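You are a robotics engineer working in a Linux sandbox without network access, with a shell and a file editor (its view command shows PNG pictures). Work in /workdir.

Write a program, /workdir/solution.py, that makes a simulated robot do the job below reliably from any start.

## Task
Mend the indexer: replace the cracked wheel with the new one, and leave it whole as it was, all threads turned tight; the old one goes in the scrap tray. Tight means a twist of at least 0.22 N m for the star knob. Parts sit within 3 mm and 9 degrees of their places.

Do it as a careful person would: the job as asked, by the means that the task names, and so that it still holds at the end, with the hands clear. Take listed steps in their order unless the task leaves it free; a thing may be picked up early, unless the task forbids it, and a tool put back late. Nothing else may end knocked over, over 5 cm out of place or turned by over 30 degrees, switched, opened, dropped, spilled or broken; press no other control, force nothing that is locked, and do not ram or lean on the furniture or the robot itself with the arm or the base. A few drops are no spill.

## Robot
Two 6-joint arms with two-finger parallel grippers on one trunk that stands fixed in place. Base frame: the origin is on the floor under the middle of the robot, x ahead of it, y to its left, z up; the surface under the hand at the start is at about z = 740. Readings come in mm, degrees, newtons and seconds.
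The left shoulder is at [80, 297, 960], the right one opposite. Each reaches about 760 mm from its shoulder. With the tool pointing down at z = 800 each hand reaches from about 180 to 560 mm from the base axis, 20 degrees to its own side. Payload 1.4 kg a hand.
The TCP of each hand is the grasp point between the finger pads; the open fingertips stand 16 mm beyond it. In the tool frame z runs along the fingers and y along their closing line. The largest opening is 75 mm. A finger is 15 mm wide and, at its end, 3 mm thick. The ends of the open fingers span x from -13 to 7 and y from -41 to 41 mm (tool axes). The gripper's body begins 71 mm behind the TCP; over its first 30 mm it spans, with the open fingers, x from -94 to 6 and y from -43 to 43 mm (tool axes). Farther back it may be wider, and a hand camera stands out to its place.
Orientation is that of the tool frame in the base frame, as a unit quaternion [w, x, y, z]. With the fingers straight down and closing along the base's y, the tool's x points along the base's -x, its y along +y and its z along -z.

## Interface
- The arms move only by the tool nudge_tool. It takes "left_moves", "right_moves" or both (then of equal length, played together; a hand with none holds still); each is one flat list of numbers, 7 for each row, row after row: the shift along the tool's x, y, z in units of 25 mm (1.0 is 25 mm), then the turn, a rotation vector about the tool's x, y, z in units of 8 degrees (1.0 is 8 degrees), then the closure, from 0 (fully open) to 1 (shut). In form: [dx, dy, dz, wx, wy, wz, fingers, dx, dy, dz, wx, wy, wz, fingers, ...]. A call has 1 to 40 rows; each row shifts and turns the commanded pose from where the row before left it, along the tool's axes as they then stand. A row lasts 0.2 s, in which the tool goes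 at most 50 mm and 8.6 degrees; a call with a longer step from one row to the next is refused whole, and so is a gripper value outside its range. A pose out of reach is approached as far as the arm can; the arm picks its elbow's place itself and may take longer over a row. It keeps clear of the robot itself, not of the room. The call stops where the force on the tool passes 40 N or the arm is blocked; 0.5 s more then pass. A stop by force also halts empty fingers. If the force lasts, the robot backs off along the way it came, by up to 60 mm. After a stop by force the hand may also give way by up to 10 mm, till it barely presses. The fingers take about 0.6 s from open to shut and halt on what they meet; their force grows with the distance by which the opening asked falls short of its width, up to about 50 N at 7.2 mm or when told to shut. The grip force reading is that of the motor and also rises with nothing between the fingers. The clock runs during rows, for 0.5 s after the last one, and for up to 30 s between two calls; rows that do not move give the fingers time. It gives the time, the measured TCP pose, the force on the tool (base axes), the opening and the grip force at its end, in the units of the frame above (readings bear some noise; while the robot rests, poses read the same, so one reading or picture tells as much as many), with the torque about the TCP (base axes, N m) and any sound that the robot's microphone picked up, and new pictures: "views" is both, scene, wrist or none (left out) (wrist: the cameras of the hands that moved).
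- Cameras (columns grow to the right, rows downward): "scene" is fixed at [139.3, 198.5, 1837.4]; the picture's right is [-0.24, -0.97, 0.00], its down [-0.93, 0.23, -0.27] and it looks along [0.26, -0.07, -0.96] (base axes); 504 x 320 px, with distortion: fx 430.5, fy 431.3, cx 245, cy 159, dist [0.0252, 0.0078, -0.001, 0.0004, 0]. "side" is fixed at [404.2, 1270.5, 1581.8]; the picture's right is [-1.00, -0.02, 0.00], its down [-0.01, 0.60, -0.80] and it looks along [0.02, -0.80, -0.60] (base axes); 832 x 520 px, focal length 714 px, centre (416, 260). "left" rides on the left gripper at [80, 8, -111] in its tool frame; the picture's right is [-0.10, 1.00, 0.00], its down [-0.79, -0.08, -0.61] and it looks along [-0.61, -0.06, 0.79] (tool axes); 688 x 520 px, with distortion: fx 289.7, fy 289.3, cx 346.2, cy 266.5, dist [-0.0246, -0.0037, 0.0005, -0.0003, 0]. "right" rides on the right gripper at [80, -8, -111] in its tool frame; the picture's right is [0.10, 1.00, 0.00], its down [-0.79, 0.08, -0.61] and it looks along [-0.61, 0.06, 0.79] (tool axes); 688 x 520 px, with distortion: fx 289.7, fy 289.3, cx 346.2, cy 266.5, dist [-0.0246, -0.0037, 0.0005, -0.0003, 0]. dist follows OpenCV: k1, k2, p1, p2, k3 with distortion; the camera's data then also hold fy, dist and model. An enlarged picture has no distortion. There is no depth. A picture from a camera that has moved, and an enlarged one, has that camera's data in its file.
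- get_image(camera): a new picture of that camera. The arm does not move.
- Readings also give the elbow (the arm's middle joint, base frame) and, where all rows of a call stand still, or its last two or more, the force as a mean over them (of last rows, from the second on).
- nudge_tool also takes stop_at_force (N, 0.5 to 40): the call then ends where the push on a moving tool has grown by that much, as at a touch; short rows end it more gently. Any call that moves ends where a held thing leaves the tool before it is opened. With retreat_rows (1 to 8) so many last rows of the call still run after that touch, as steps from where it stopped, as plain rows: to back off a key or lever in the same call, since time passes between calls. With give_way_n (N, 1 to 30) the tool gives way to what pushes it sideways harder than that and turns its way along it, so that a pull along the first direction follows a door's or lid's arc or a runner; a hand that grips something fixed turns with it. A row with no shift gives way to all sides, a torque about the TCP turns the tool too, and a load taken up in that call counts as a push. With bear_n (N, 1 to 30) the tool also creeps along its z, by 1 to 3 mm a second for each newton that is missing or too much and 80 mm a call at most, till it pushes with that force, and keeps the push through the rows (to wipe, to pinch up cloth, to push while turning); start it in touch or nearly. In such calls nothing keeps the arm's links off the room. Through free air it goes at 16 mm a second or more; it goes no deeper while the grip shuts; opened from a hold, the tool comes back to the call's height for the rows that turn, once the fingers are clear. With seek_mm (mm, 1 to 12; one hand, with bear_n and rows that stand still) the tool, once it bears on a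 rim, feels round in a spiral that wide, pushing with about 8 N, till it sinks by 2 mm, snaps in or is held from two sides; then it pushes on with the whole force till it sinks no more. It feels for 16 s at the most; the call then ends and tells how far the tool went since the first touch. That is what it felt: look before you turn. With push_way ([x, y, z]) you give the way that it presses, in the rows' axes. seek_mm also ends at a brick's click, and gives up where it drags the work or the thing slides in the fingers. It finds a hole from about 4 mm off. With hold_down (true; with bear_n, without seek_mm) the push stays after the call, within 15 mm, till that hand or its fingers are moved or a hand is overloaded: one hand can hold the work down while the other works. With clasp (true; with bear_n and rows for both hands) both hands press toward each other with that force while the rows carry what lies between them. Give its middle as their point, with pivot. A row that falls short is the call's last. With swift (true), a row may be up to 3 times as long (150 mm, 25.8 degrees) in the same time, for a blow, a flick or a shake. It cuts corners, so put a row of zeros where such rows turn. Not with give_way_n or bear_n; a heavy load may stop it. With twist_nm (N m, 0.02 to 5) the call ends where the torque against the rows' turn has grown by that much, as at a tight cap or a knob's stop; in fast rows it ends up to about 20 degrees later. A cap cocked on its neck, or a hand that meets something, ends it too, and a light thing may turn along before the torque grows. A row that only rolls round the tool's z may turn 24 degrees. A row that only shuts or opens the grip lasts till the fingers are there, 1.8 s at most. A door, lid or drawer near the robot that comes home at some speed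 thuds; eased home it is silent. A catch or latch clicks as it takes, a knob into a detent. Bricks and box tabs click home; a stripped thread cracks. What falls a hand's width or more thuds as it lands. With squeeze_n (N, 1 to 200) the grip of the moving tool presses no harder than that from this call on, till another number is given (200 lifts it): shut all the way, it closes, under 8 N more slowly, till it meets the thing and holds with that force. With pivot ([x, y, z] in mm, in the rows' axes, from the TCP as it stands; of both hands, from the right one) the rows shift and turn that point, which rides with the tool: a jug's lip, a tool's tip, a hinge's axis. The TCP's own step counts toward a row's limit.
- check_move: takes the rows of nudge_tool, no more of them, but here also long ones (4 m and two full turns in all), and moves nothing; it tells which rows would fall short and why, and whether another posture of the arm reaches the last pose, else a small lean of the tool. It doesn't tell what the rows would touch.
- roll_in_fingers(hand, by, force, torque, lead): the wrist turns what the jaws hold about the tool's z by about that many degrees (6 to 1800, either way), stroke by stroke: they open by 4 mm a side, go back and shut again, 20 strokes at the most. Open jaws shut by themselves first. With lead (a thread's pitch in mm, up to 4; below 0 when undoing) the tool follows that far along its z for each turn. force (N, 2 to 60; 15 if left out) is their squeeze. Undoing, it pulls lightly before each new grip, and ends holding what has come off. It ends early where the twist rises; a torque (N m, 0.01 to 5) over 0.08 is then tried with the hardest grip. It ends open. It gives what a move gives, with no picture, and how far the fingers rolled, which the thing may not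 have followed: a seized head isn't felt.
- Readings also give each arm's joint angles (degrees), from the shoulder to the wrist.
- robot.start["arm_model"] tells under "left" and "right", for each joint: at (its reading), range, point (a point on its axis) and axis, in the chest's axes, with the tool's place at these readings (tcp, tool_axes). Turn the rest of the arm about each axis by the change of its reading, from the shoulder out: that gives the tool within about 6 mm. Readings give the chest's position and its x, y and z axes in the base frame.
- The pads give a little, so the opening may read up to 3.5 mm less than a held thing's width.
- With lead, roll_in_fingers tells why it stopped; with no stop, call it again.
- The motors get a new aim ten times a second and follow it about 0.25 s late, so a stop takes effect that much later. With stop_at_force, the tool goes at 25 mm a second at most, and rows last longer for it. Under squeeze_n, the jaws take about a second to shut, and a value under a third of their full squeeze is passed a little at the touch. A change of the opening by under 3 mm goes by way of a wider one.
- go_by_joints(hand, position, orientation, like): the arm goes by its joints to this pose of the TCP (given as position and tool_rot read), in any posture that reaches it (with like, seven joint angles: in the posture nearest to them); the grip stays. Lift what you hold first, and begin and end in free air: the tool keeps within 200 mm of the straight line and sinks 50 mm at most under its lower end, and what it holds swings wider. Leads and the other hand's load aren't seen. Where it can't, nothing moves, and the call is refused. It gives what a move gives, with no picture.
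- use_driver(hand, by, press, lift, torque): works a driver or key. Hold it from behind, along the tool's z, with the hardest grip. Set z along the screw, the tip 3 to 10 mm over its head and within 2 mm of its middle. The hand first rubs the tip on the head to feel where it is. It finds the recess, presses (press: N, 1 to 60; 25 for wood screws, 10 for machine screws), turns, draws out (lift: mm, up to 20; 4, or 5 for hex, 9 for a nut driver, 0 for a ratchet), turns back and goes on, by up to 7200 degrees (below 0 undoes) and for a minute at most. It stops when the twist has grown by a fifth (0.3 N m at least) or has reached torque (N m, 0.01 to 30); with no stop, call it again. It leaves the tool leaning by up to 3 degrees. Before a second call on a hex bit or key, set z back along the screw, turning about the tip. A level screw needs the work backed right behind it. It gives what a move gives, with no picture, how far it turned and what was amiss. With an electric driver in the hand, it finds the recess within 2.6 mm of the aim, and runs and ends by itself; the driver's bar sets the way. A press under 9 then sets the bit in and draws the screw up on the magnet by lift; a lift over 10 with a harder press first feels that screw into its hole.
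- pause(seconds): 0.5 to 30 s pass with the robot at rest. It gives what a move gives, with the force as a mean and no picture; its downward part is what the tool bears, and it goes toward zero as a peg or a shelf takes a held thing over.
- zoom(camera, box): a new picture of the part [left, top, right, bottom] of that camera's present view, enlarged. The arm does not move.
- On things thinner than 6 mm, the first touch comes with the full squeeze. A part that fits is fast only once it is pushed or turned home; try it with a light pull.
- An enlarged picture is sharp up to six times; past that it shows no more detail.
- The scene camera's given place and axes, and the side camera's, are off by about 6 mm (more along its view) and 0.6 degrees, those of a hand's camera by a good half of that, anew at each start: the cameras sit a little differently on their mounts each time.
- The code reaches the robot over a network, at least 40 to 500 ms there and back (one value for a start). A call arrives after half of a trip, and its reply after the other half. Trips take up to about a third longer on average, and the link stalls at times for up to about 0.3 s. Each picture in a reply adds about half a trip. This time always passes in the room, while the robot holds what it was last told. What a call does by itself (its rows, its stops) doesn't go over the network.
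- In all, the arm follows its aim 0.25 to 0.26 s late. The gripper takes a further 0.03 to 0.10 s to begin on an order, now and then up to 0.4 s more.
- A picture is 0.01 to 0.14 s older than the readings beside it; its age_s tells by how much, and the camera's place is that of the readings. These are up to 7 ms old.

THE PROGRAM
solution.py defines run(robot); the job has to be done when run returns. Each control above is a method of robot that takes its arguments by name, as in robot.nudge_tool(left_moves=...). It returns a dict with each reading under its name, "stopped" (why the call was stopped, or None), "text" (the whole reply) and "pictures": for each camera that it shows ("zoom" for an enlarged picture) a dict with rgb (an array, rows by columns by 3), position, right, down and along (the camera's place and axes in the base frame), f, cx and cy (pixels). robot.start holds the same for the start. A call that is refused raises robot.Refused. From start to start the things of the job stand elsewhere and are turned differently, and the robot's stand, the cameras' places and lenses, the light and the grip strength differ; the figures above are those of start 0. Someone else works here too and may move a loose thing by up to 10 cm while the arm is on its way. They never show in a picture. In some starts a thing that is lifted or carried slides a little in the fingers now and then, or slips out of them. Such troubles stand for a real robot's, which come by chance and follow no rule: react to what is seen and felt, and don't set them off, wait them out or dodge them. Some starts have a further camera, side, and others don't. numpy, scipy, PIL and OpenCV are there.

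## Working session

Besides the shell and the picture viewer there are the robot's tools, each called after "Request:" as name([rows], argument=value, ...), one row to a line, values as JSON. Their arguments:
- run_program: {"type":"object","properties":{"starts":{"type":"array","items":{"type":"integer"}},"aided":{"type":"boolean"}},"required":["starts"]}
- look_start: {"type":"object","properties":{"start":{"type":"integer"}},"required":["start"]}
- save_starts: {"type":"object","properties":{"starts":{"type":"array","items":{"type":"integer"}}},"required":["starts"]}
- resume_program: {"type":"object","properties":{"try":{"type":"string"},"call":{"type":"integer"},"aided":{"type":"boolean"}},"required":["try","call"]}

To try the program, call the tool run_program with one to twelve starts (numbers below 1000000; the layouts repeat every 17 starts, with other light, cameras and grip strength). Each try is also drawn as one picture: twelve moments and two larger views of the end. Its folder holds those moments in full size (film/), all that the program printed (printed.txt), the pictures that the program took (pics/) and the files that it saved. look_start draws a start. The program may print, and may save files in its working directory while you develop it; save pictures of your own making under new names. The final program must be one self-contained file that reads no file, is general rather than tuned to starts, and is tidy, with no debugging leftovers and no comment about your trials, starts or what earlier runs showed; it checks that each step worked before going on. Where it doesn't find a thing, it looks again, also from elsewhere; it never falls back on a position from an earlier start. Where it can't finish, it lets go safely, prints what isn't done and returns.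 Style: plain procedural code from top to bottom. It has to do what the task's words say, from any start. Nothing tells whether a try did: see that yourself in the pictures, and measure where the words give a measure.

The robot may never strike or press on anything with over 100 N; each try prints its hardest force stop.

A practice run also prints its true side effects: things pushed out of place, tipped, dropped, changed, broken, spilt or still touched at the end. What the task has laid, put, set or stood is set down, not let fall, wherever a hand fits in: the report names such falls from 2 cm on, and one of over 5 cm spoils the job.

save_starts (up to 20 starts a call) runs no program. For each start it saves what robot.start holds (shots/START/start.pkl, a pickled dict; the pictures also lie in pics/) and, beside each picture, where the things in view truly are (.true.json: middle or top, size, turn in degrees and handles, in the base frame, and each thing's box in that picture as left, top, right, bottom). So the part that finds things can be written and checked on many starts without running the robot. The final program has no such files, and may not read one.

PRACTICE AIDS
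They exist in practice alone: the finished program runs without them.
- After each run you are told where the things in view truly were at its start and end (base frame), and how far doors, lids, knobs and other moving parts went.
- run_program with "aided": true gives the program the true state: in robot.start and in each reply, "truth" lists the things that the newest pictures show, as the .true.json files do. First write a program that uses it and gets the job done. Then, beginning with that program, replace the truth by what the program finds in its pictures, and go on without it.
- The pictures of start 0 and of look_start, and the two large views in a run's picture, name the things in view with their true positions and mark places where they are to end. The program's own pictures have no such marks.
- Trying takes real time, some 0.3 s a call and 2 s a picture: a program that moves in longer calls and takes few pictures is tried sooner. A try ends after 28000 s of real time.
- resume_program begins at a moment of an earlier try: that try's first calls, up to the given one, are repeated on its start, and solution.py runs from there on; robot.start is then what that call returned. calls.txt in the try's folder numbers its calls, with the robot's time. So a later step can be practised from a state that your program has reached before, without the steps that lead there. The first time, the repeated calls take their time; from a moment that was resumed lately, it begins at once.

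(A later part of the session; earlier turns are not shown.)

Request:
run_program(starts=[16], aided=true)

```text
start 16: the program ran to its end; ended at 2 s after 7 calls; force stops 0; side effects: none; picture: runs/002_start16/film.png
truly, at the start (base frame, mm): indexer base middle [390.0, 54.0, 806.0], turned -122.0 degrees; new wheel middle [498.0, 310.0, 753.0], turned -52.0 degrees; wheel spacer middle [390.0, 54.0, 815.0], turned -122.0 degrees; pocket wheel middle [390.0, 54.0, 830.0], turned -122.0 degrees; timing cam middle [390.0, 54.0, 845.0], turned -122.0 degrees; clamp washer middle [390.0, 54.0, 854.0], turned -122.0 degrees; star knob middle [390.0, 54.0, 867.0], turned -122.0 degrees; cracked wheel middle [390.0, 54.0, 799.0], turned -122.0 degrees; scrap tray top [475.0, -223.0, 744.0], turned -57.0 degrees; scrap tray middle [475.0, -223.0, 754.0], turned -57.0 degrees; spares tray middle [510.0, 331.0, 745.0], turned -94.0 degrees
truly, at the end (base frame, mm): indexer base middle [390.0, 54.0, 806.0], turned -122.0 degrees; new wheel middle [498.0, 310.0, 753.0], turned -52.0 degrees; wheel spacer middle [390.0, 54.0, 815.0], turned -122.0 degrees; pocket wheel middle [390.0, 54.0, 830.0], turned -122.0 degrees; timing cam middle [390.0, 54.0, 845.0], turned -122.0 degrees; clamp washer middle [390.0, 54.0, 854.0], turned -122.0 degrees; star knob middle [390.0, 54.0, 867.0], turned -122.0 degrees; cracked wheel middle [390.0, 54.0, 799.0], turned -122.0 degrees; scrap tray top [475.0, -223.0, 744.0], turned -57.0 degrees; scrap tray middle [475.0, -223.0, 754.0], turned -57.0 degrees; spares tray middle [510.0, 331.0, 745.0], turned -94.0 degrees
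[{'name': 'indexer base', 'centre': [390.0, 54.0, 806.0], 'size': [190.0, 150.0, 133.0], 'yaw': -122.0, 'tilt': 0, 'foot_top_z': [740.0, 873.0]}, {'name': 'new wheel', 'centre': [498.0, 310.0, 753.0], 'size': [97.0, 97.0, 19.0], 'yaw': -52.0, 'tilt': 0, 'foot_top_z': [744.0, 763.0]}, {'name': 'wheel spacer', 'centre': [390.0, 54.0, 815.0], 'size': [29.0, 29.0, 12.0], 'yaw': -122.0, 'tilt': 0, 'foot_top_z': [809.0, 821.0]}, {'name': 'pocket wheel', 'centre': [390.0, 54.0, 830.0], 'size': [97.0, 97.0, 19.0], 'yaw': -122.0, 'tilt': 0, 'foot_top_z': [821.0, 840.0]}, {'name': 'timing cam', 'centre': [390.0, 54.0, 845.0], 'size': [48.0, 48.0, 10.0], 'yaw': -122.0, 'tilt': 0, 'foot_top_z': [840.0, 850.0]}, {'name': 'clamp washer', 'centre': [390.0, 54.0, 854.0], 'size': [32.0, 32.0, 8.0], 'yaw': -122.0, 'tilt': 0, 'foot_top_z': [850.0, 858.0]}, {'name': 'star knob', 'centre': [390.0, 54.0, 867.0], 'size': [41.0, 41.0, 19.0], 'yaw': -122.0, 'tilt': 0, 'foot_top_z': [858.0, 877.0]}, {'name': 'cracked wheel', 'centre': [390.0, 54.0, 799.0], 'size': [97.0, 97.0, 19.0], 'yaw': -122.0, 'tilt': 0, 'foot_top_z': [790.0, 809.0]}, {'name': 'scrap tray', 'top': [475.0, -223.0, 744.0], 'size': [160.0, 160.0], 'yaw': -57.0}, {'name': 'scrap tray', 'centre': [475.0, -223.0, 754.0], 'size': [170.0, 170.0, 28.0], 'yaw': -57.0, 'tilt': 0, 'foot_top_z': [740.0, 768.0]}, {'name': 'spares tray', 'centre': [510.0, 331.0, 745.0], 'size': [160.0, 170.0, 10.0], 'yaw': -94.0, 'tilt': 0, 'foot_top_z': [740.0, 750.0]}]
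scene idx (319, 504, 3) 1311.4
326.4405203262763 is not a number from 0 to 320
side idx (520, 832, 3) 2246.8
side new (520, 832, 3) 2960.7
left idx (516, 688, 3) 813.3
left new (516, 688, 3) 1528.4
```

```bash
cd /workdir; ls -R runs/002_start16; cat runs/002_start16/calls.txt
```

```text
runs/002_start16:
calls.txt
film
film.png
pics
printed.txt
solution.py

runs/002_start16/film:
00_0s.png
01_0s.png
02_0s.png
03_0s.png
04_0s.png
05_0s.png
06_2s.png
07_2s.png
08_2s.png
09_2s.png
10_2s.png
11_2s.png

runs/002_start16/pics:
000_left.json
000_left.png
000_right.json
000_right.png
000_scene.json
000_scene.png
000_side.json
000_side.png
001_zoom.json
001_zoom.png
002_zoom.json
002_zoom.png
003_zoom.json
003_zoom.png
004_zoom.json
004_zoom.png
005_zoom.json
005_zoom.png
006_zoom.json
006_zoom.png
1 0.2 s zoom
2 0.6 s zoom
3 0.8 s zoom
4 1.1 s zoom
5 1.3 s zoom
6 1.5 s zoom
```

View /workdir/runs/002_start16/pics/001_zoom.png

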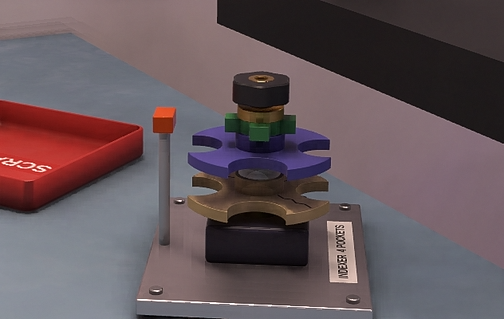

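View /workdir/runs/002_start16/pics/004_zoom.png

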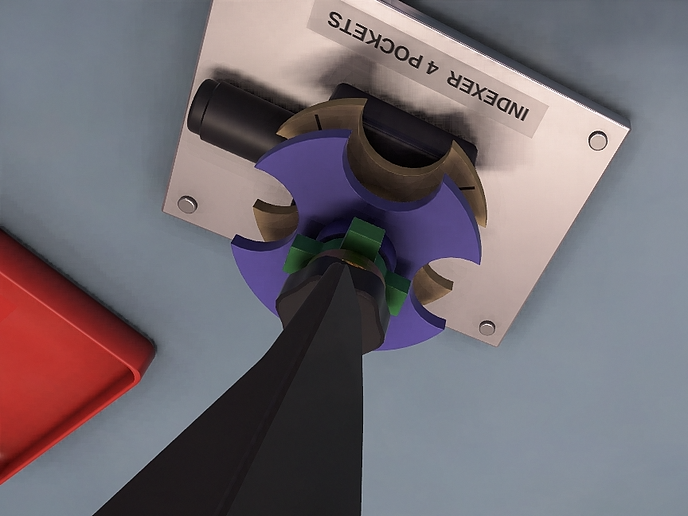

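View /workdir/runs/002_start16/pics/003_zoom.png

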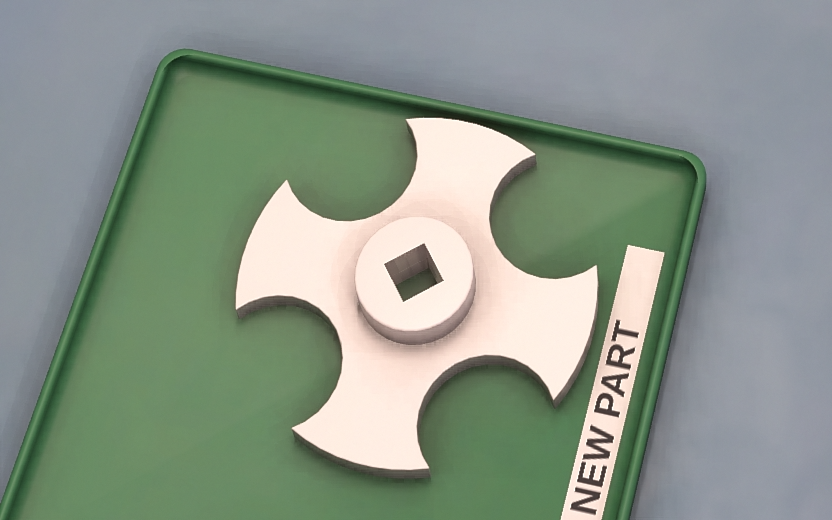

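View /workdir/runs/002_start16/pics/006_zoom.png

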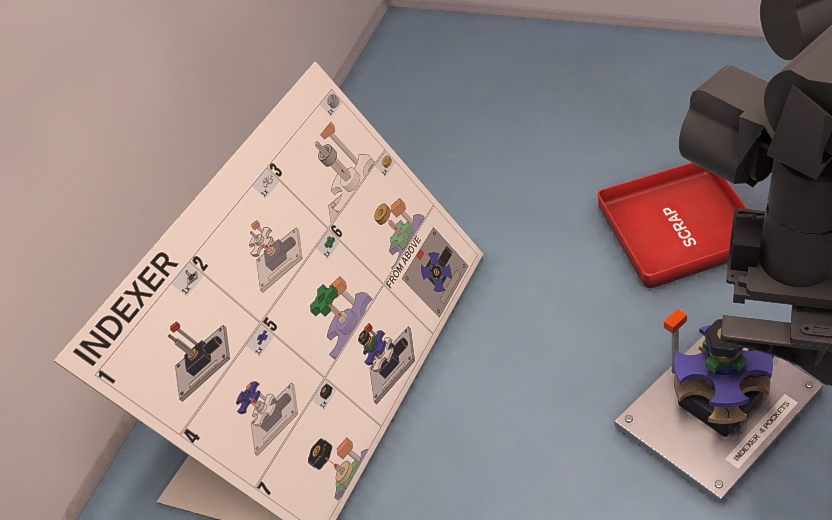

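```bash
cd /workdir; cat > solution.py <<'E'
import numpy as np
from scipy.spatial.transform import Rotation as Rot
def pose(r,h):
    q=r[h+'_tool_rot']; return np.array(r[h+'_position']), Rot.from_quat([q[1],q[2],q[3],q[0]])
def show(tag,r,h='left'):
    p,R=pose(r,h); print(tag,r['time_s'],p,np.round((R*Rot.from_rotvec([0,np.pi,0]).inv()).as_rotvec(degrees=True),2),r[h+'_ft_force'],r[h+'_ft_torque'],r['stopped'])
def run(robot):
    s=robot.start
    z=robot.zoom(camera='scene',box=[85,0,185,64])
    z=robot.zoom(camera='scene',box=[175,0,275,64])
    z=robot.zoom(camera='scene',box=[95,50,195,114])
    z=robot.zoom(camera='scene',box=[175,50,275,114])
    show('start',s)
    r=robot.nudge_tool(left_moves=[0,0,0,0,0,0,0]); show('zero',r); print(r['text']); print(r.keys())
    for i in range(3):
        r=robot.nudge_tool(left_moves=[0,0,0,0,0,0,0]); show('zero',r)
    for ax in range(3):
        for d in [1,1,1,1,1,1,-1,-1,-1,-1,-1,-1,20,-20]:
            row=[0]*7; row[ax]=d/25
            r=robot.nudge_tool(left_moves=row); show(f'ax{ax} {d}',r)
    r=robot.pause(seconds=2); show('pause',r)
    print(robot.check_move(left_moves=[-10,0,0,0,0,0,0,-4,0,0,0,0,0,0]))
E
```

```text
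(no output)
```

Request:
run_program(starts=[2])

```text
start 2: the program ran to its end; ended at 46 s after 52 calls; force stops 0; side effects: none; picture: runs/003_start2/film.png
truly, at the start (base frame, mm): indexer base middle [361.0, 176.0, 806.0], turned -61.0 degrees; new wheel middle [400.0, 571.0, 753.0], turned 19.0 degrees; pocket wheel middle [361.0, 176.0, 830.0], turned -61.0 degrees; timing cam middle [361.0, 176.0, 845.0], turned -61.0 degrees; clamp washer middle [361.0, 176.0, 854.0], turned -61.0 degrees; star knob middle [361.0, 176.0, 867.0], turned -61.0 degrees; cracked wheel middle [361.0, 176.0, 799.0], turned -61.0 degrees; scrap tray top [387.0, -55.0, 744.0], turned -95.0 degrees; scrap tray middle [387.0, -55.0, 754.0], turned -95.0 degrees; spares tray middle [400.0, 550.0, 745.0], turned -121.0 degrees; indexer leaflet middle [707.0, 193.0, 873.0], turned -107.0 degrees
truly, at the end (base frame, mm): indexer base middle [361.0, 176.0, 806.0], turned -61.0 degrees; new wheel middle [400.0, 571.0, 753.0], turned 19.0 degrees; pocket wheel middle [361.0, 176.0, 830.0], turned -61.0 degrees; timing cam middle [361.0, 176.0, 845.0], turned -61.0 degrees; clamp washer middle [361.0, 176.0, 854.0], turned -61.0 degrees; star knob middle [361.0, 176.0, 867.0], turned -61.0 degrees; cracked wheel middle [361.0, 176.0, 799.0], turned -61.0 degrees; scrap tray top [387.0, -55.0, 744.0], turned -95.0 degrees; scrap tray middle [387.0, -55.0, 754.0], turned -95.0 degrees; spares tray middle [400.0, 550.0, 745.0], turned -121.0 degrees; indexer leaflet middle [707.0, 193.0, 873.0], turned -107.0 degrees
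-0.46 -0.23] [-2.4, -0.1, -1.5] [0.02, 0.0, 0.02] None
ax1 -1 25.8 [ 306.8  291.7 1008.9] [ 0.69 -0.46 -0.23] [-2.5, -0.4, -1.3] [-0.01, -0.01, -0.02] None
ax1 -1 26.7 [ 306.9  291.7 1008.9] [ 0.69 -0.46 -0.23] [-2.1, 0.2, -0.9] [0.0, 0.0, -0.04] None
ax1 -1 27.6 [ 306.8  291.3 1009.1] [ 0.69 -0.46 -0.34] [-2.0, 1.6, -1.0] [-0.03, 0.0, -0.02] None
ax1 -1 28.5 [ 306.8  290.9 1009.2] [ 0.69 -0.46 -0.34] [-2.2, 0.9, -1.7] [0.05, 0.01, -0.06] None
ax1 20 29.5 [ 307.   306.1 1009.2] [ 0.8  -0.34  0.69] [-1.8, -0.2, -0.8] [-0.07, 0.0, 0.09] None
ax1 -20 30.4 [ 306.9  292.5 1009.2] [ 0.69 -0.34 -1.03] [-2.8, 0.3, -1.5] [0.07, -0.09, -0.02] None
ax2 1 31.4 [ 307.   291.2 1009.2] [ 0.69 -0.46 -0.34] [0.0, 0.6, -0.4] [0.0, -0.01, -0.08] None
ax2 1 32.3 [ 307.   290.5 1009.2] [ 0.69 -0.46 -0.34] [-1.3, 1.0, -1.3] [0.05, -0.01, -0.08] None
ax2 1 33.2 [ 307.2  290.5 1009.1] [ 0.69 -0.46 -0.34] [-0.1, 0.4, 1.2] [-0.02, 0.03, -0.04] None
ax2 1 34.1 [ 307.3  290.5 1009.1] [ 0.69 -0.46 -0.34] [-0.1, 0.6, 0.1] [0.01, 0.06, -0.02] None
ax2 1 35.0 [ 307.9  290.4 1008.8] [ 0.69 -0.69 -0.34] [-1.0, 1.1, 0.1] [0.01, 0.03, -0.02] None
ax2 1 35.9 [ 309.1  290.1 1008.5] [ 0.57 -0.92 -0.34] [-0.4, 1.3, 2.2] [0.01, 0.04, -0.03] None
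ax2 -1 36.8 [ 309.3  290.1 1008.4] [ 0.57 -1.03 -0.34] [0.4, 0.7, 2.6] [0.04, 0.01, -0.02] None
ax2 -1 37.8 [ 309.2  290.  1008.4] [ 0.57 -1.03 -0.34] [0.2, 0.4, 2.9] [0.02, 0.03, -0.04] None
ax2 -1 38.7 [ 309.1  290.1 1008.4] [ 0.57 -0.92 -0.34] [-1.3, 0.6, 1.4] [0.0, 0.04, -0.04] None
ax2 -1 39.6 [ 309.   290.  1008.4] [ 0.57 -0.92 -0.34] [-0.5, 0.7, 0.3] [-0.04, 0.01, -0.03] None
ax2 -1 40.5 [ 308.8  290.1 1008.4] [ 0.69 -0.8  -0.34] [-1.4, 1.0, -0.5] [-0.03, -0.04, 0.01] None
ax2 -1 41.4 [ 308.4  290.2 1008.6] [ 0.69 -0.69 -0.34] [-2.6, 0.4, -1.6] [-0.01, -0.06, -0.03] None
ax2 20 42.3 [306.6 290.2 994.4] [ 0.69 -0.11 -0.34] [-0.2, 0.4, 1.2] [-0.01, 0.07, -0.03] None
ax2 -20 43.2 [ 310.1  289.8 1004.7] [ 0.57 -1.15 -0.34] [-2.6, 0.9, -2.6] [0.01, -0.04, -0.01] None
pause 45.9 [ 306.8  289.9 1006. ] [ 0.69 -0.23 -0.34] [-2.9, 0.9, -2.2] [-0.02, -0.01, -0.05] None
{'stopped': None, 'text': 'left hand would fall short: row 1, 2 (row 1: joint 4 at its end (1 is at the shoulder); short by 158.0 mm and 0.0 degrees; no clear posture reaches the last pose from here)', 'left hand would fall short': 'row 1, 2 (row 1: joint 4 at its end (1 is at the shoulder); short by 158.0 mm and 0.0 degrees; no clear posture reaches the last pose from here)', 'pictures': {}}
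```

```bash
cd /workdir; head -48 runs/003_start2/printed.txt; python3 - <<'E'
from PIL import Image
ims=[Image.open(f'/workdir/runs/003_start2/pics/00{i}_zoom.png') for i in (1,2,3,4)]
W=Image.new('RGB',(504*2,320*2))
for i,im in enumerate(ims): W.paste(im,((i%2)*504,(i//2)*320))
W.save('/workdir/pics/m1.png')
E
```

```text
start 0.0 [ 308.9  288.4 1008.8] [ 0.57 -0.46 -0.23] [0.3, 0.0, 0.2] [0.01, -0.06, 0.04] None
zero 2.1 [ 309.   288.6 1008.8] [ 0.69 -0.46 -0.23] [-0.4, 0.0, -0.1] [0.03, -0.04, 0.02] None
time_s: 2.1
left_position: [309.0, 288.6, 1008.8]
left_tool_rot: [0.004, 0.002, 1.0, 0.006]
left_ft_force: [-0.4, 0.0, -0.1]
left_mean force: [-0.25, 0.03, 0.05]
left_ft_torque: [0.03, -0.04, 0.02]
left_finger_gap: 74.9
left_grip_force: 0.0
left_joint angles: [2.6, 4.5, 0.0, 93.3, 81.8, 90.7, 2.5]
left_elbow: [100.9, 298.3, 1223.1]
right_position: [397.9, -303.6, 883.9]
right_tool_rot: [0.004, -0.002, 1.0, -0.004]
right_ft_force: [0.1, -1.2, 0.3]
right_mean force: [-0.13, -0.27, -0.06]
right_ft_torque: [0.01, -0.01, 0.03]
right_finger_gap: 75.0
right_grip_force: 0.0
right_joint angles: [-0.3, 26.6, 0.0, 93.7, 59.3, 90.5, -0.5]
right_elbow: [196.6, -303.8, 1195.1]
left joints allow a turn about the tool's z of: [130.0, -120.0]
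chest position: [0.1, 0.0, 960.0]
chest axes: [[1.0, 0.0, 0.0], [0.0, 1.0, 0.0], [0.0, 0.0, 1.0]]
dict_keys(['stopped', 'text', 'time_s', 'left_position', 'left_tool_rot', 'left_ft_force', 'left_mean force', 'left_ft_torque', 'left_finger_gap', 'left_grip_force', 'left_joint angles', 'left_elbow', 'right_position', 'right_tool_rot', 'right_ft_force', 'right_mean force', 'right_ft_torque', 'right_finger_gap', 'right_grip_force', 'right_joint angles', 'right_elbow', "left joints allow a turn about the tool's z of", 'chest position', 'chest axes', 'pictures'])
zero 3.0 [ 309.   288.6 1008.8] [ 0.69 -0.46 -0.23] [-0.8, 0.3, -0.3] [0.02, -0.03, -0.02] None
zero 3.9 [ 309.   288.6 1008.8] [ 0.69 -0.46 -0.23] [0.1, -0.1, -0.5] [0.0, 0.0, -0.02] None
zero 4.8 [ 309.   288.6 1008.8] [ 0.69 -0.46 -0.23] [-0.5, -0.8, 0.7] [0.01, -0.02, 0.0] None
ax0 1 5.8 [ 309.   288.9 1008.8] [ 0.69 -0.46 -0.11] [0.6, -0.2, 0.6] [-0.01, 0.03, 0.01] None
ax0 1 6.7 [ 308.9  288.7 1008.9] [ 0.69 -0.46 -0.23] [3.1, 0.5, 0.5] [0.02, 0.0, 0.0] None
ax0 1 7.6 [ 308.5  288.7 1008.5] [ 0.69 -0.34 -0.11] [3.4, -0.1, 2.0] [-0.05, -0.01, -0.02] None
ax0 1 8.5 [ 308.   288.8 1007.8] [ 0.69 -0.23 -0.23] [3.4, 0.3, 2.2] [-0.02, -0.01, -0.01] None
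ax0 1 9.4 [ 307.5  289.  1007.4] [ 0.69 -0.11 -0.11] [3.6, 0.4, 2.1] [0.01, -0.01, 0.01] None
ax0 1 10.3 [ 306.9  288.6 1007.2] [ 0.69  0.11 -0.23] [5.5, 0.3, 2.9] [-0.01, -0.01, 0.01] None
ax0 -1 11.3 [ 306.9  288.6 1007.2] [ 0.69  0.11 -0.23] [4.0, -0.6, 2.8] [-0.01, 0.02, -0.03] None
ax0 -1 12.2 [ 306.8  288.6 1007.2] [ 0.69  0.11 -0.23] [2.9, -0.6, 1.5] [0.0, 0.0, -0.01] None
ax0 -1 13.1 [ 306.8  288.8 1007.1] [ 0.69  0.11 -0.23] [0.9, 0.0, -0.3] [-0.03, -0.01, 0.02] None
ax0 -1 14.0 [ 306.8  288.8 1007.1] [ 0.69  0.11 -0.23] [1.0, 0.8, -0.1] [0.03, 0.02, 0.01] None
ax0 -1 14.9 [ 306.8  288.7 1007.1] [ 0.69  0.11 -0.23] [-0.1, 0.1, -0.7] [0.0, -0.02, -0.03] None
ax0 -1 15.8 [ 306.7  289.  1007.1] [ 0.69  0.23 -0.11] [-2.9, 0.1, -2.8] [-0.04, -0.03, 0.0] None
ax0 20 16.7 [ 293.   289.2 1009.1] [ 0.69 -0.34 -0.23] [2.8, -0.9, 2.7] [-0.03, -0.07, 0.0] None
ax0 -20 17.6 [ 304.6  288.7 1008.2] [ 0.69 -0.11 -0.23] [-3.4, 0.0, -3.4] [0.01, 0.07, 0.0] None
ax1 1 18.5 [ 305.9  289.2 1008.7] [ 0.69 -0.34 -0.11] [-3.2, -0.5, -2.8] [0.01, -0.06, 0.02] None
ax1 1 19.4 [ 306.   289.7 1008.7] [ 0.69 -0.34  0.  ] [-4.6, -0.2, -3.4] [-0.01, -0.02, 0.03] None
ax1 1 20.3 [ 306.2  289.5 1009. ] [ 0.69 -0.34  0.  ] [-3.9, -0.2, -2.8] [-0.01, -0.03, 0.01] None
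ax1 1 21.3 [ 306.3  289.7 1009.1] [ 0.69 -0.34  0.  ] [-3.3, -0.9, -1.3] [-0.01, -0.02, 0.07] None
ax1 1 22.2 [ 306.6  290.6 1008.9] [ 0.69 -0.34 -0.11] [-3.7, -1.0, -1.6] [-0.02, 0.04, 0.05] None
ax1 1 23.1 [ 306.4  292.7 1009.2] [ 0.69 -0.34  0.  ] [-2.4, -1.1, -2.3] [0.01, -0.02, 0.02] None
```

View /workdir/pics/m1.png

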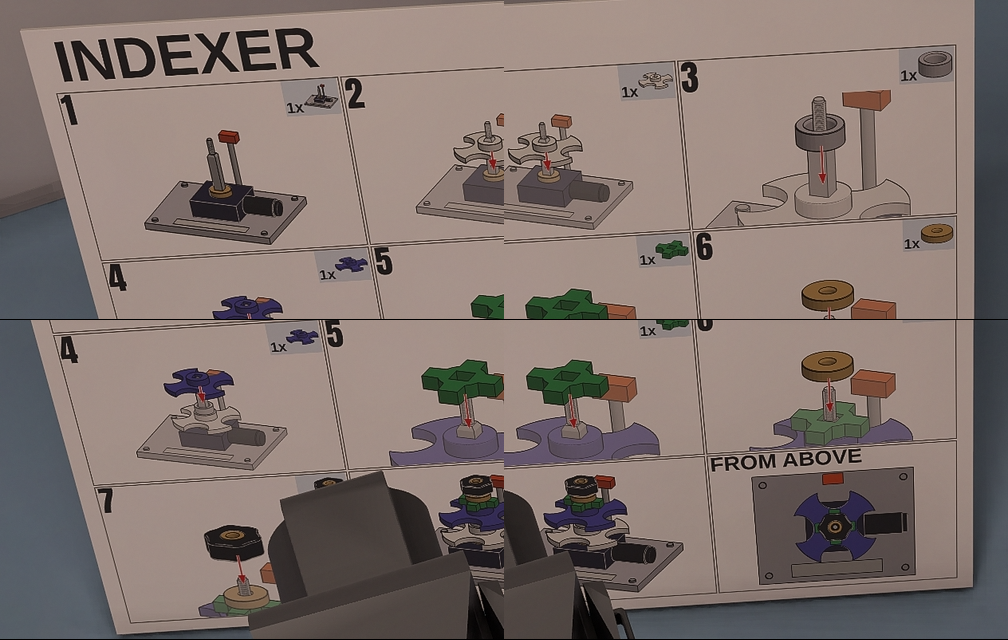

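```bash
cd /workdir; mkdir -p dev; cat > dev/lib0.py <<'E'
import numpy as np, pickle
from scipy.spatial.transform import Rotation as Rot
DOWN=np.diag([-1.,1,-1])
def rz(a): return Rot.from_euler('z',a,degrees=True).as_matrix()
def ry(a): return Rot.from_euler('y',a,degrees=True).as_matrix()
def rx(a): return Rot.from_euler('x',a,degrees=True).as_matrix()
def rv(R): return Rot.from_matrix(R).as_rotvec(degrees=True)
def vr(v): return Rot.from_rotvec(v,degrees=True).as_matrix()
def pose(r,h):
    q=r[h+'_tool_rot']; return np.array(r[h+'_position']), Rot.from_quat([q[1],q[2],q[3],q[0]]).as_matrix()
class Hand:
    def __init__(s,robot,name):
        s.robot=robot; s.name=name; s.r=robot.start; s.p,s.R=pose(s.r,name); s.g=0. if s.r[name+'_finger_gap']>70 else 1.
    def play(s,poses,**kw):
        rows=[];p,R=s.p,s.R
        for q in poses:
            g=q[2] if len(q)>2 else s.g
            rows+=list(R.T@(q[0]-p)/25)+list(rv(R.T@q[1])/8)+[g]; p,R=q[0],q[1]; s.g=g
        s.r=s.robot.nudge_tool(**{s.name+'_moves':[float(x) for x in rows]},**kw); s.p,s.R=p,R
        if s.r['stopped']: print('STOP',s.r['stopped'])
        return s.r
    def line(s,p,R=None,step=30,turn=7):
        p=np.array(p,float); R=s.R if R is None else R
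        w=rv(R@s.R.T); n=int(max(1,np.ceil(np.linalg.norm(p-s.p)/step),np.ceil(np.linalg.norm(w)/turn)))
        return [(s.p+(p-s.p)*i/n, vr(w*i/n)@s.R) for i in range(1,n+1)]
    def go(s,p,R=None,step=30,hold=1,**kw):
        L=s.line(p,R,step); return s.play(L+[L[-1]]*hold,**kw)
    def grip(s,g,n=4,**kw): return s.play([(s.p,s.R,g)]*n,**kw)
    def show(s,tag=''):
        r=s.r;h=s.name;p,R=pose(r,h)
        print(tag,r['time_s'],p,'err',np.round(p-s.p,1),np.round(rv(R@s.R.T),2),'F',r[h+'_ft_force'],r[h+'_ft_torque'],'gap',r[h+'_finger_gap'],r[h+'_grip_force'],r['stopped'] or '')
def proj(p,X):
    d=np.array(X,float)-p['position']; z=d@p['along']
    return p['cx']+p['f']*(d@p['right'])/z, p['cy']+p['f']*(d@p['down'])/z
def truth(r): return {t['name']:t for t in r['truth'] if 'centre' in t}
def zoom_at(robot,cam,pic,X,r):
    u,v=proj(pic,X); H,W=pic['rgb'].shape[:2]
    hh=min(r*pic['f']/((np.array(X)-pic['position'])@pic['along']),H/2); hw=hh*W/H
    u=np.clip(u,hw,W-hw); v=np.clip(v,hh,H-hh)
    return robot.zoom(camera=cam,box=[float(max(0,u-hw)),float(max(0,v-hh)),float(min(W,u+hw)),float(min(H,v+hh))])
E
cat > dev/e1.py <<'E'
def run(robot):
    T=truth(robot.start); L=Hand(robot,'left')
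    c=np.array(T['indexer base']['centre']); c[2]=800
    log=[]
    for yaw,back,z,tilt in [(0,-10,960,0),(40,-10,960,0),(-40,-10,960,0),(-80,-10,960,0),(-110,-10,960,0),(0,-40,940,0),(0,30,930,0),(0,60,900,-25),(-50,60,900,-25)]:
        R=rz(yaw)@ry(tilt)@DOWN
        p=c+rz(yaw)@[-back,0,0]; p[2]=z
        L.go([L.p[0],L.p[1],max(L.p[2],950)]); L.go([p[0],p[1],max(z,950)],R); r=L.go(p,R,hold=3,views='wrist'); L.show()
        z1=zoom_at(robot,'left',r['pictures']['left'],c-[0,0,30],125)
        z2=zoom_at(robot,'left',r['pictures']['left'],c+[0,0,35],65)
        log.append((r,z1,z2))
    pickle.dump((T,log),open('log.pkl','wb'))
E
cat dev/lib0.py dev/e1.py > solution.py
```

```text
(no output)
```

Request:
run_program(starts=[0], aided=true)

```text
start 0: the program ran to its end; ended at 54 s after 45 calls; force stops 0; side effects: none; picture: runs/004_start0/film.png
truly, at the start (base frame, mm): indexer base middle [424.0, 162.0, 806.0], turned -104.0 degrees; new wheel middle [401.0, 530.0, 753.0], turned -135.0 degrees; pocket wheel middle [424.0, 162.0, 830.0], turned -104.0 degrees; timing cam middle [424.0, 162.0, 845.0], turned -104.0 degrees; clamp washer middle [424.0, 162.0, 854.0], turned -104.0 degrees; star knob middle [424.0, 162.0, 867.0], turned -104.0 degrees; cracked wheel middle [424.0, 162.0, 799.0], turned -104.0 degrees; scrap tray top [449.0, -80.0, 744.0], turned -88.0 degrees; scrap tray middle [449.0, -80.0, 754.0], turned -88.0 degrees; spares tray middle [426.0, 502.0, 745.0], turned -100.0 degrees
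truly, at the end (base frame, mm): indexer base middle [424.0, 162.0, 806.0], turned -104.0 degrees; new wheel middle [401.0, 530.0, 753.0], turned -135.0 degrees; pocket wheel middle [424.0, 162.0, 830.0], turned -104.0 degrees; timing cam middle [424.0, 162.0, 845.0], turned -104.0 degrees; clamp washer middle [424.0, 162.0, 854.0], turned -104.0 degrees; star knob middle [424.0, 162.0, 867.0], turned -104.0 degrees; cracked wheel middle [424.0, 162.0, 799.0], turned -104.0 degrees; scrap tray top [449.0, -80.0, 744.0], turned -88.0 degrees; scrap tray middle [449.0, -80.0, 754.0], turned -88.0 degrees; spares tray middle [426.0, 502.0, 745.0], turned -100.0 degrees; indexer leaflet middle [717.0, 188.0, 873.0], turned -108.0 degrees
 4.8 [435.4 159.9 965.8] err [ 1.4 -2.1  5.8] [-0.92 -0.8  -0.46] F [-7.4, 3.7, -3.8] [-0.06, -0.07, -0.08] gap 75.0 0.0 
 10.6 [431.6 164.7 953.6] err [-0.1 -3.7 -6.4] [-0.25  1.37 -0.85] F [7.5, -2.9, 1.8] [-0.03, 0.07, -0.04] gap 75.0 0.1 
 17.5 [432.3 155.9 964.8] err [0.6 0.3 4.8] [-0.81 -0.56  0.99] F [-4.5, 1.8, -1.1] [-0.04, -0.01, 0.05] gap 75.0 0.0 
 23.2 [426.9 150.8 953. ] err [ 1.2 -1.4 -7. ] [0.11 1.55 0.71] F [7.1, -2.8, 2.2] [-0.01, 0.06, 0.03] gap 75.0 0.0 
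 28.9 [422.5 152.7 954.4] err [ 1.9  0.1 -5.6] [0.07 1.3  0.62] F [6.3, -2.5, 1.9] [-0.05, 0.06, 0.02] gap 75.0 0.1 
 36.1 [453.9 158.7 938.1] err [-10.1  -3.3  -1.9] [ -0.58  -0.12 -21.56] F [2.7, -1.5, 1.9] [-0.04, 0.02, -0.08] gap 75.0 0.1 
 41.2 [389.9 182.1 928.3] err [-4.1 20.1 -1.7] [ -0.35   0.69 -21.43] F [5.7, -0.8, 1.3] [-0.01, 0.01, -0.04] gap 75.0 0.1 
 46.9 [361.4 194.4 905.5] err [-2.6 32.4  5.5] [  0.14  -1.19 -20.86] F [-0.5, 0.2, 2.6] [0.01, 0.04, 0.03] gap 75.0 0.0 
 53.4 [397.6 231.7 905.6] err [12.2 23.7  5.6] [  0.45  -1.12 -20.21] F [0.4, -0.2, 1.8] [0.09, -0.01, 0.03] gap 75.0 0.1
```

```bash
cd /workdir; ls runs/004_start0 runs/004_start0/pics | head -20; cat > dev/mont.py <<'E'
import sys
from PIL import Image
out=sys.argv[1]; cols=int(sys.argv[2]); sc=float(sys.argv[3]); ims=[Image.open(f).convert('RGB') for f in sys.argv[4:]]
w=int(max(i.width for i in ims)*sc); h=int(max(i.height for i in ims)*sc)
W=Image.new('RGB',(w*cols,h*((len(ims)+cols-1)//cols)))
for i,im in enumerate(ims): W.paste(im.resize((int(im.width*sc),int(im.height*sc)),Image.LANCZOS),((i%cols)*w,(i//cols)*h))
W.save(out)
E
cd runs/004_start0/pics; python3 ../../../dev/mont.py /workdir/pics/m1.png 2 1 001_left.png 002_zoom.png 003_zoom.png 011_zoom.png
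```

```text
runs/004_start0:
calls.txt
film
film.png
log.pkl
pics
printed.txt
solution.py

runs/004_start0/pics:
000_left.json
000_left.png
000_right.json
000_right.png
000_scene.json
000_scene.png
000_side.json
000_side.png
003_left.json
003_left.pngTraceback (most recent call last):
  File "/workdir/runs/004_start0/pics/../../../dev/mont.py", line 3, in <module>
    out=sys.argv[1]; cols=int(sys.argv[2]); sc=float(sys.argv[3]); ims=[Image.open(f).convert('RGB') for f in sys.argv[4:]]
                                                                        ~~~~~~~~~~^^^
    fp = builtins.open(filename, "rb")
FileNotFoundError: [Errno 2] No such file or directory: '001_left.png'
```

View /workdir/pics/m1.png

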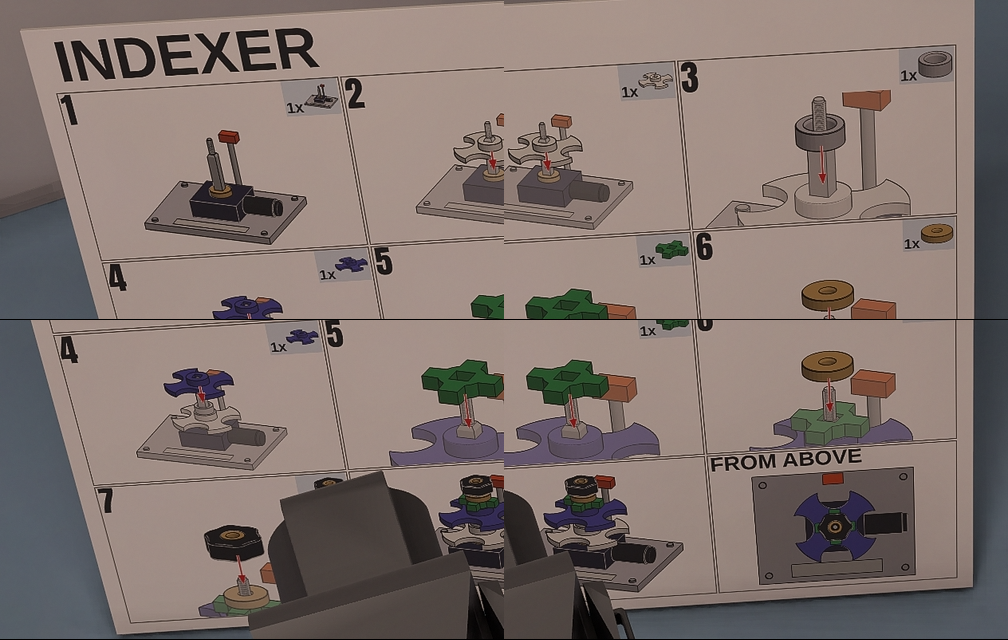

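```bash
cd /workdir/runs/004_start0/pics; ls *.png | tr '\n' ' '; python3 ../../../dev/mont.py /workdir/pics/m1.png 2 1 003_left.png 004_zoom.png 005_zoom.png 019_zoom.png; cat 004_zoom.json
```

```text
000_left.png 000_right.png 000_scene.png 000_side.png 003_left.png 004_zoom.png 006_zoom.png 009_left.png 011_zoom.png 012_zoom.png 016_left.png 017_zoom.png 018_zoom.png 022_left.png 023_zoom.png 024_zoom.png 028_left.png 029_zoom.png 030_zoom.png 034_left.png 035_zoom.png 036_zoom.png 040_left.png 041_zoom.png 042_zoom.png 046_left.png 047_zoom.png 048_zoom.png 052_left.png 053_zoom.png 054_zoom.png {"position": [354.5, 169.2, 1074.6], "right": [0.1046, 0.9944, -0.0149], "down": [0.7783, -0.0726, 0.6236], "along": [0.6191, -0.0768, -0.7815], "f": 556.2, "cx": 333.8, "cy": 534.1, "age_s": 0.098}Traceback (most recent call last):
  File "/workdir/runs/004_start0/pics/../../../dev/mont.py", line 3, in <module>
    out=sys.argv[1]; cols=int(sys.argv[2]); sc=float(sys.argv[3]); ims=[Image.open(f).convert('RGB') for f in sys.argv[4:]]
                                                                        ~~~~~~~~~~^^^
    fp = builtins.open(filename, "rb")
FileNotFoundError: [Errno 2] No such file or directory: '005_zoom.png'
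```

View /workdir/pics/m1.png

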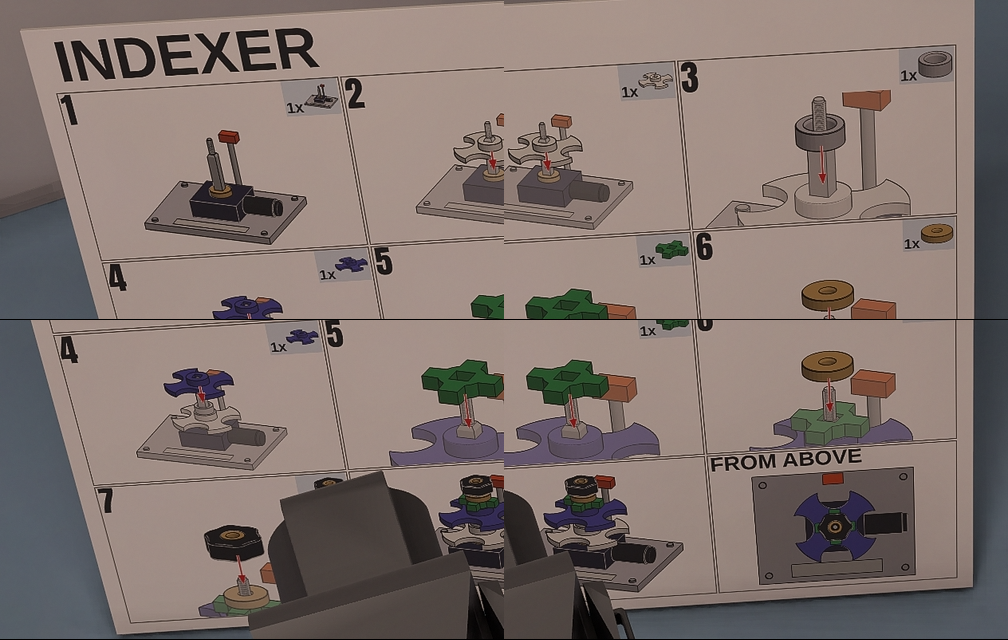

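```bash
cd /workdir/runs/004_start0/pics; rm /workdir/pics/m1.png; python3 ../../../dev/mont.py /workdir/pics/m1.png 2 1 003_left.png 004_zoom.png 006_zoom.png 023_zoom.png
```

```text
(no output)
```

View /workdir/pics/m1.png

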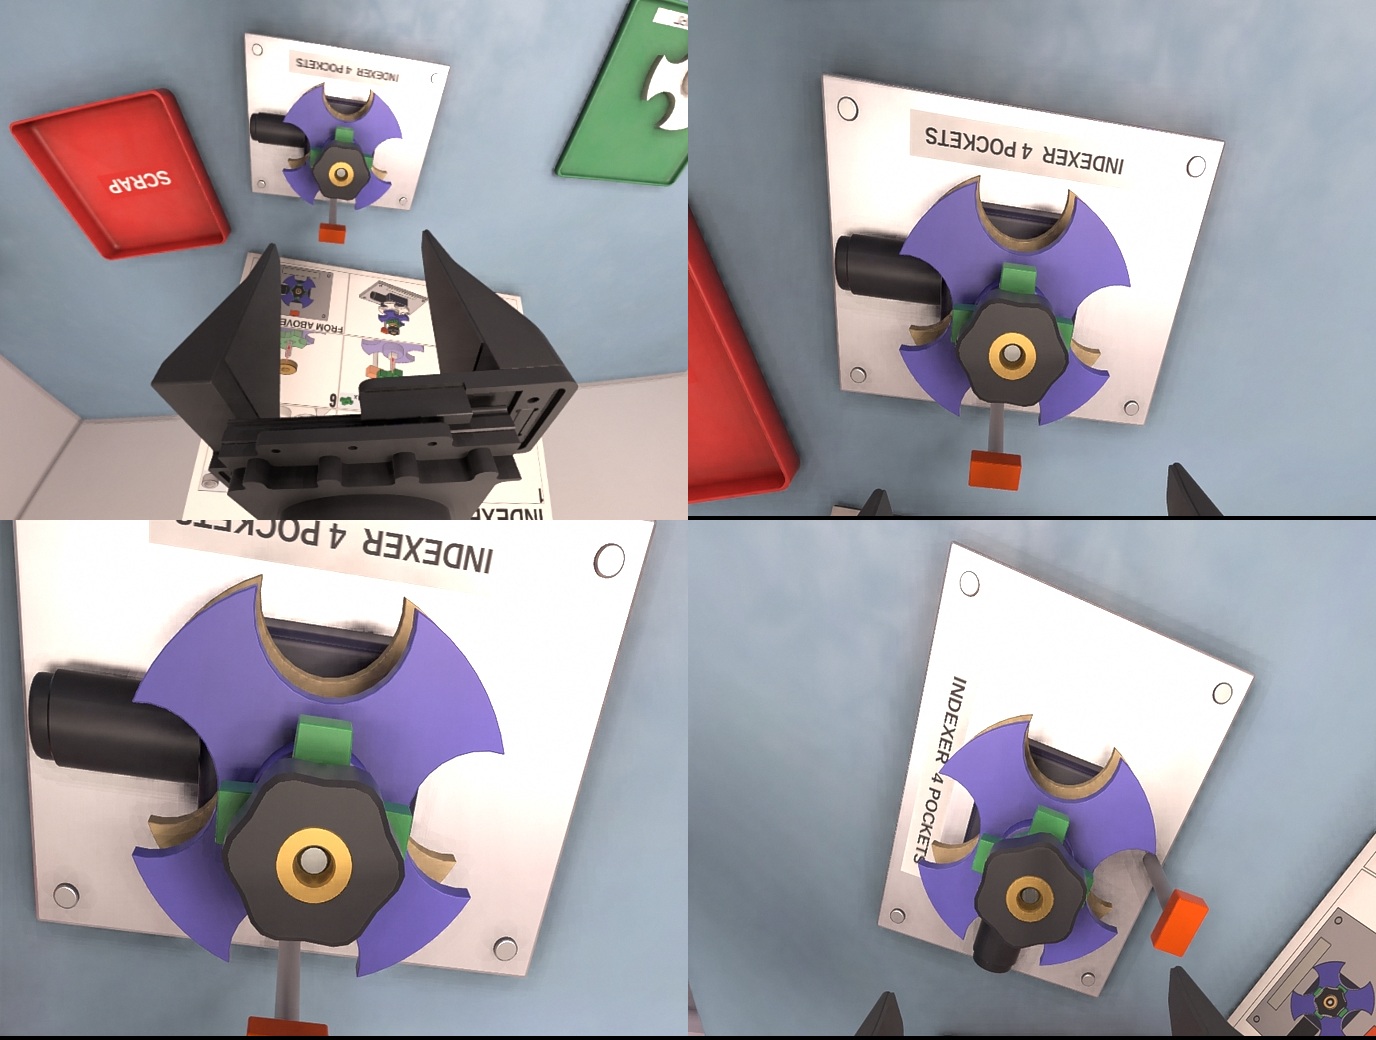

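```bash
cd /workdir; cat > dev/vis0.py <<'E'
import numpy as np, cv2, json, pickle
from scipy.spatial.transform import Rotation as Rot
from scipy.optimize import least_squares
from PIL import Image
def load(path):
    p=json.load(open(path.replace('.png','.json'))); p={k:(np.array(v) if isinstance(v,list) else v) for k,v in p.items()}
    p['rgb']=np.array(Image.open(path).convert('RGB')); return p
def T_(R=np.eye(3),p=(0,0,0)):
    T=np.eye(4); T[:3,:3]=R; T[:3,3]=p; return T
def expT(x): return T_(Rot.from_rotvec(x[3:6],degrees=True).as_matrix(),x[:3])
def logT(T): return np.r_[T[:3,3],Rot.from_matrix(T[:3,:3]).as_rotvec(degrees=True)]
inv=np.linalg.inv
def camT(p):
    R=np.c_[p['right'],p['down'],p['along']]; u,_,v=np.linalg.svd(R); return T_(u@v,p['position'])
def app(T,X): return np.asarray(X)@T[:3,:3].T+T[:3,3]
def pix(p,Xc):
    x=Xc[...,0]/Xc[...,2]; y=Xc[...,1]/Xc[...,2]
    if 'dist' in p:
        k1,k2,p1,p2,k3=p['dist']; r=x*x+y*y; g=1+r*(k1+r*(k2+r*k3))
        x,y=x*g+2*p1*x*y+p2*(r+2*x*x), y*g+p1*(r+2*y*y)+2*p2*x*y
    return np.stack([p['cx']-.5+p['f']*x,p['cy']-.5+p.get('fy',p['f'])*y],-1)
def rectify(p,Tco,z,half=100,res=4,c=(0,0)):
    a=np.arange(-half*res,half*res)/res
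    X=np.stack(list(np.meshgrid(a+c[0],-a+c[1]))+[np.full((len(a),)*2,z)],-1)
    uv=pix(p,app(Tco,X)).astype(np.float32)
    return cv2.remap(p['rgb'],uv[...,0],uv[...,1],cv2.INTER_LINEAR)
def grid(im,half,res,step=10):
    im=im.copy()
    for k in np.arange(-half,half,1):
        if k%step==0:
            i=int((k+half)*res); ov=im.copy(); cv2.line(ov,(i,0),(i,im.shape[0]),(255,0,0) if k==0 else (0,255,255),1); cv2.line(ov,(0,i),(im.shape[1],i),(255,0,0) if k==0 else (0,255,255),1); im=cv2.addWeighted(im,.7,ov,.3,0)
    return im
E
cat > /tmp/a.py <<'E'
import sys; sys.path.insert(0,'/workdir/dev')
from vis0 import *
p=load('runs/004_start0/pics/004_zoom.png')
uv=np.array([[823-688,75],[1225-688,142],[1144-688,424],[842-688,390]],float)
X=np.array([[95,-75,10],[-95,-75,10],[-95,75,10],[95,75,10]],float)
K=np.array([[p['f'],0,p['cx']-.5],[0,p['f'],p['cy']-.5],[0,0,1]])
ok,r,t=cv2.solvePnP(X,uv,K,None); Tco=T_(cv2.Rodrigues(r)[0],t.ravel())
print(pix(p,app(Tco,X))-uv)
Two=T_(Rot.from_euler('z',-104,degrees=True).as_matrix(),[424,162,740])
print(logT(Two@inv(Tco)@inv(camT(p))), (Two@inv(Tco))[:3,3]-p['position'])
ims=[grid(rectify(p,Tco,10,100,3.5),100,3.5)]
p2=load('runs/004_start0/pics/006_zoom.png')
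ims+=[grid(rectify(p2,Tco,88,50,7),50,7)]
Image.fromarray(np.hstack(ims)).save('pics/m1.png')
E
python3 /tmp/a.py
```

```text
[[-0.11009637 -0.21603769]
 [-0.14767607  0.0536332 ]
 [-0.04293784  0.15600602]
 [ 0.37549833  0.0769811 ]]
[-31.91601472  47.43802068   6.35062717   2.51010216   1.56031076
  -0.43213471] [-1.60768815 -2.35694526  2.60497751]
```

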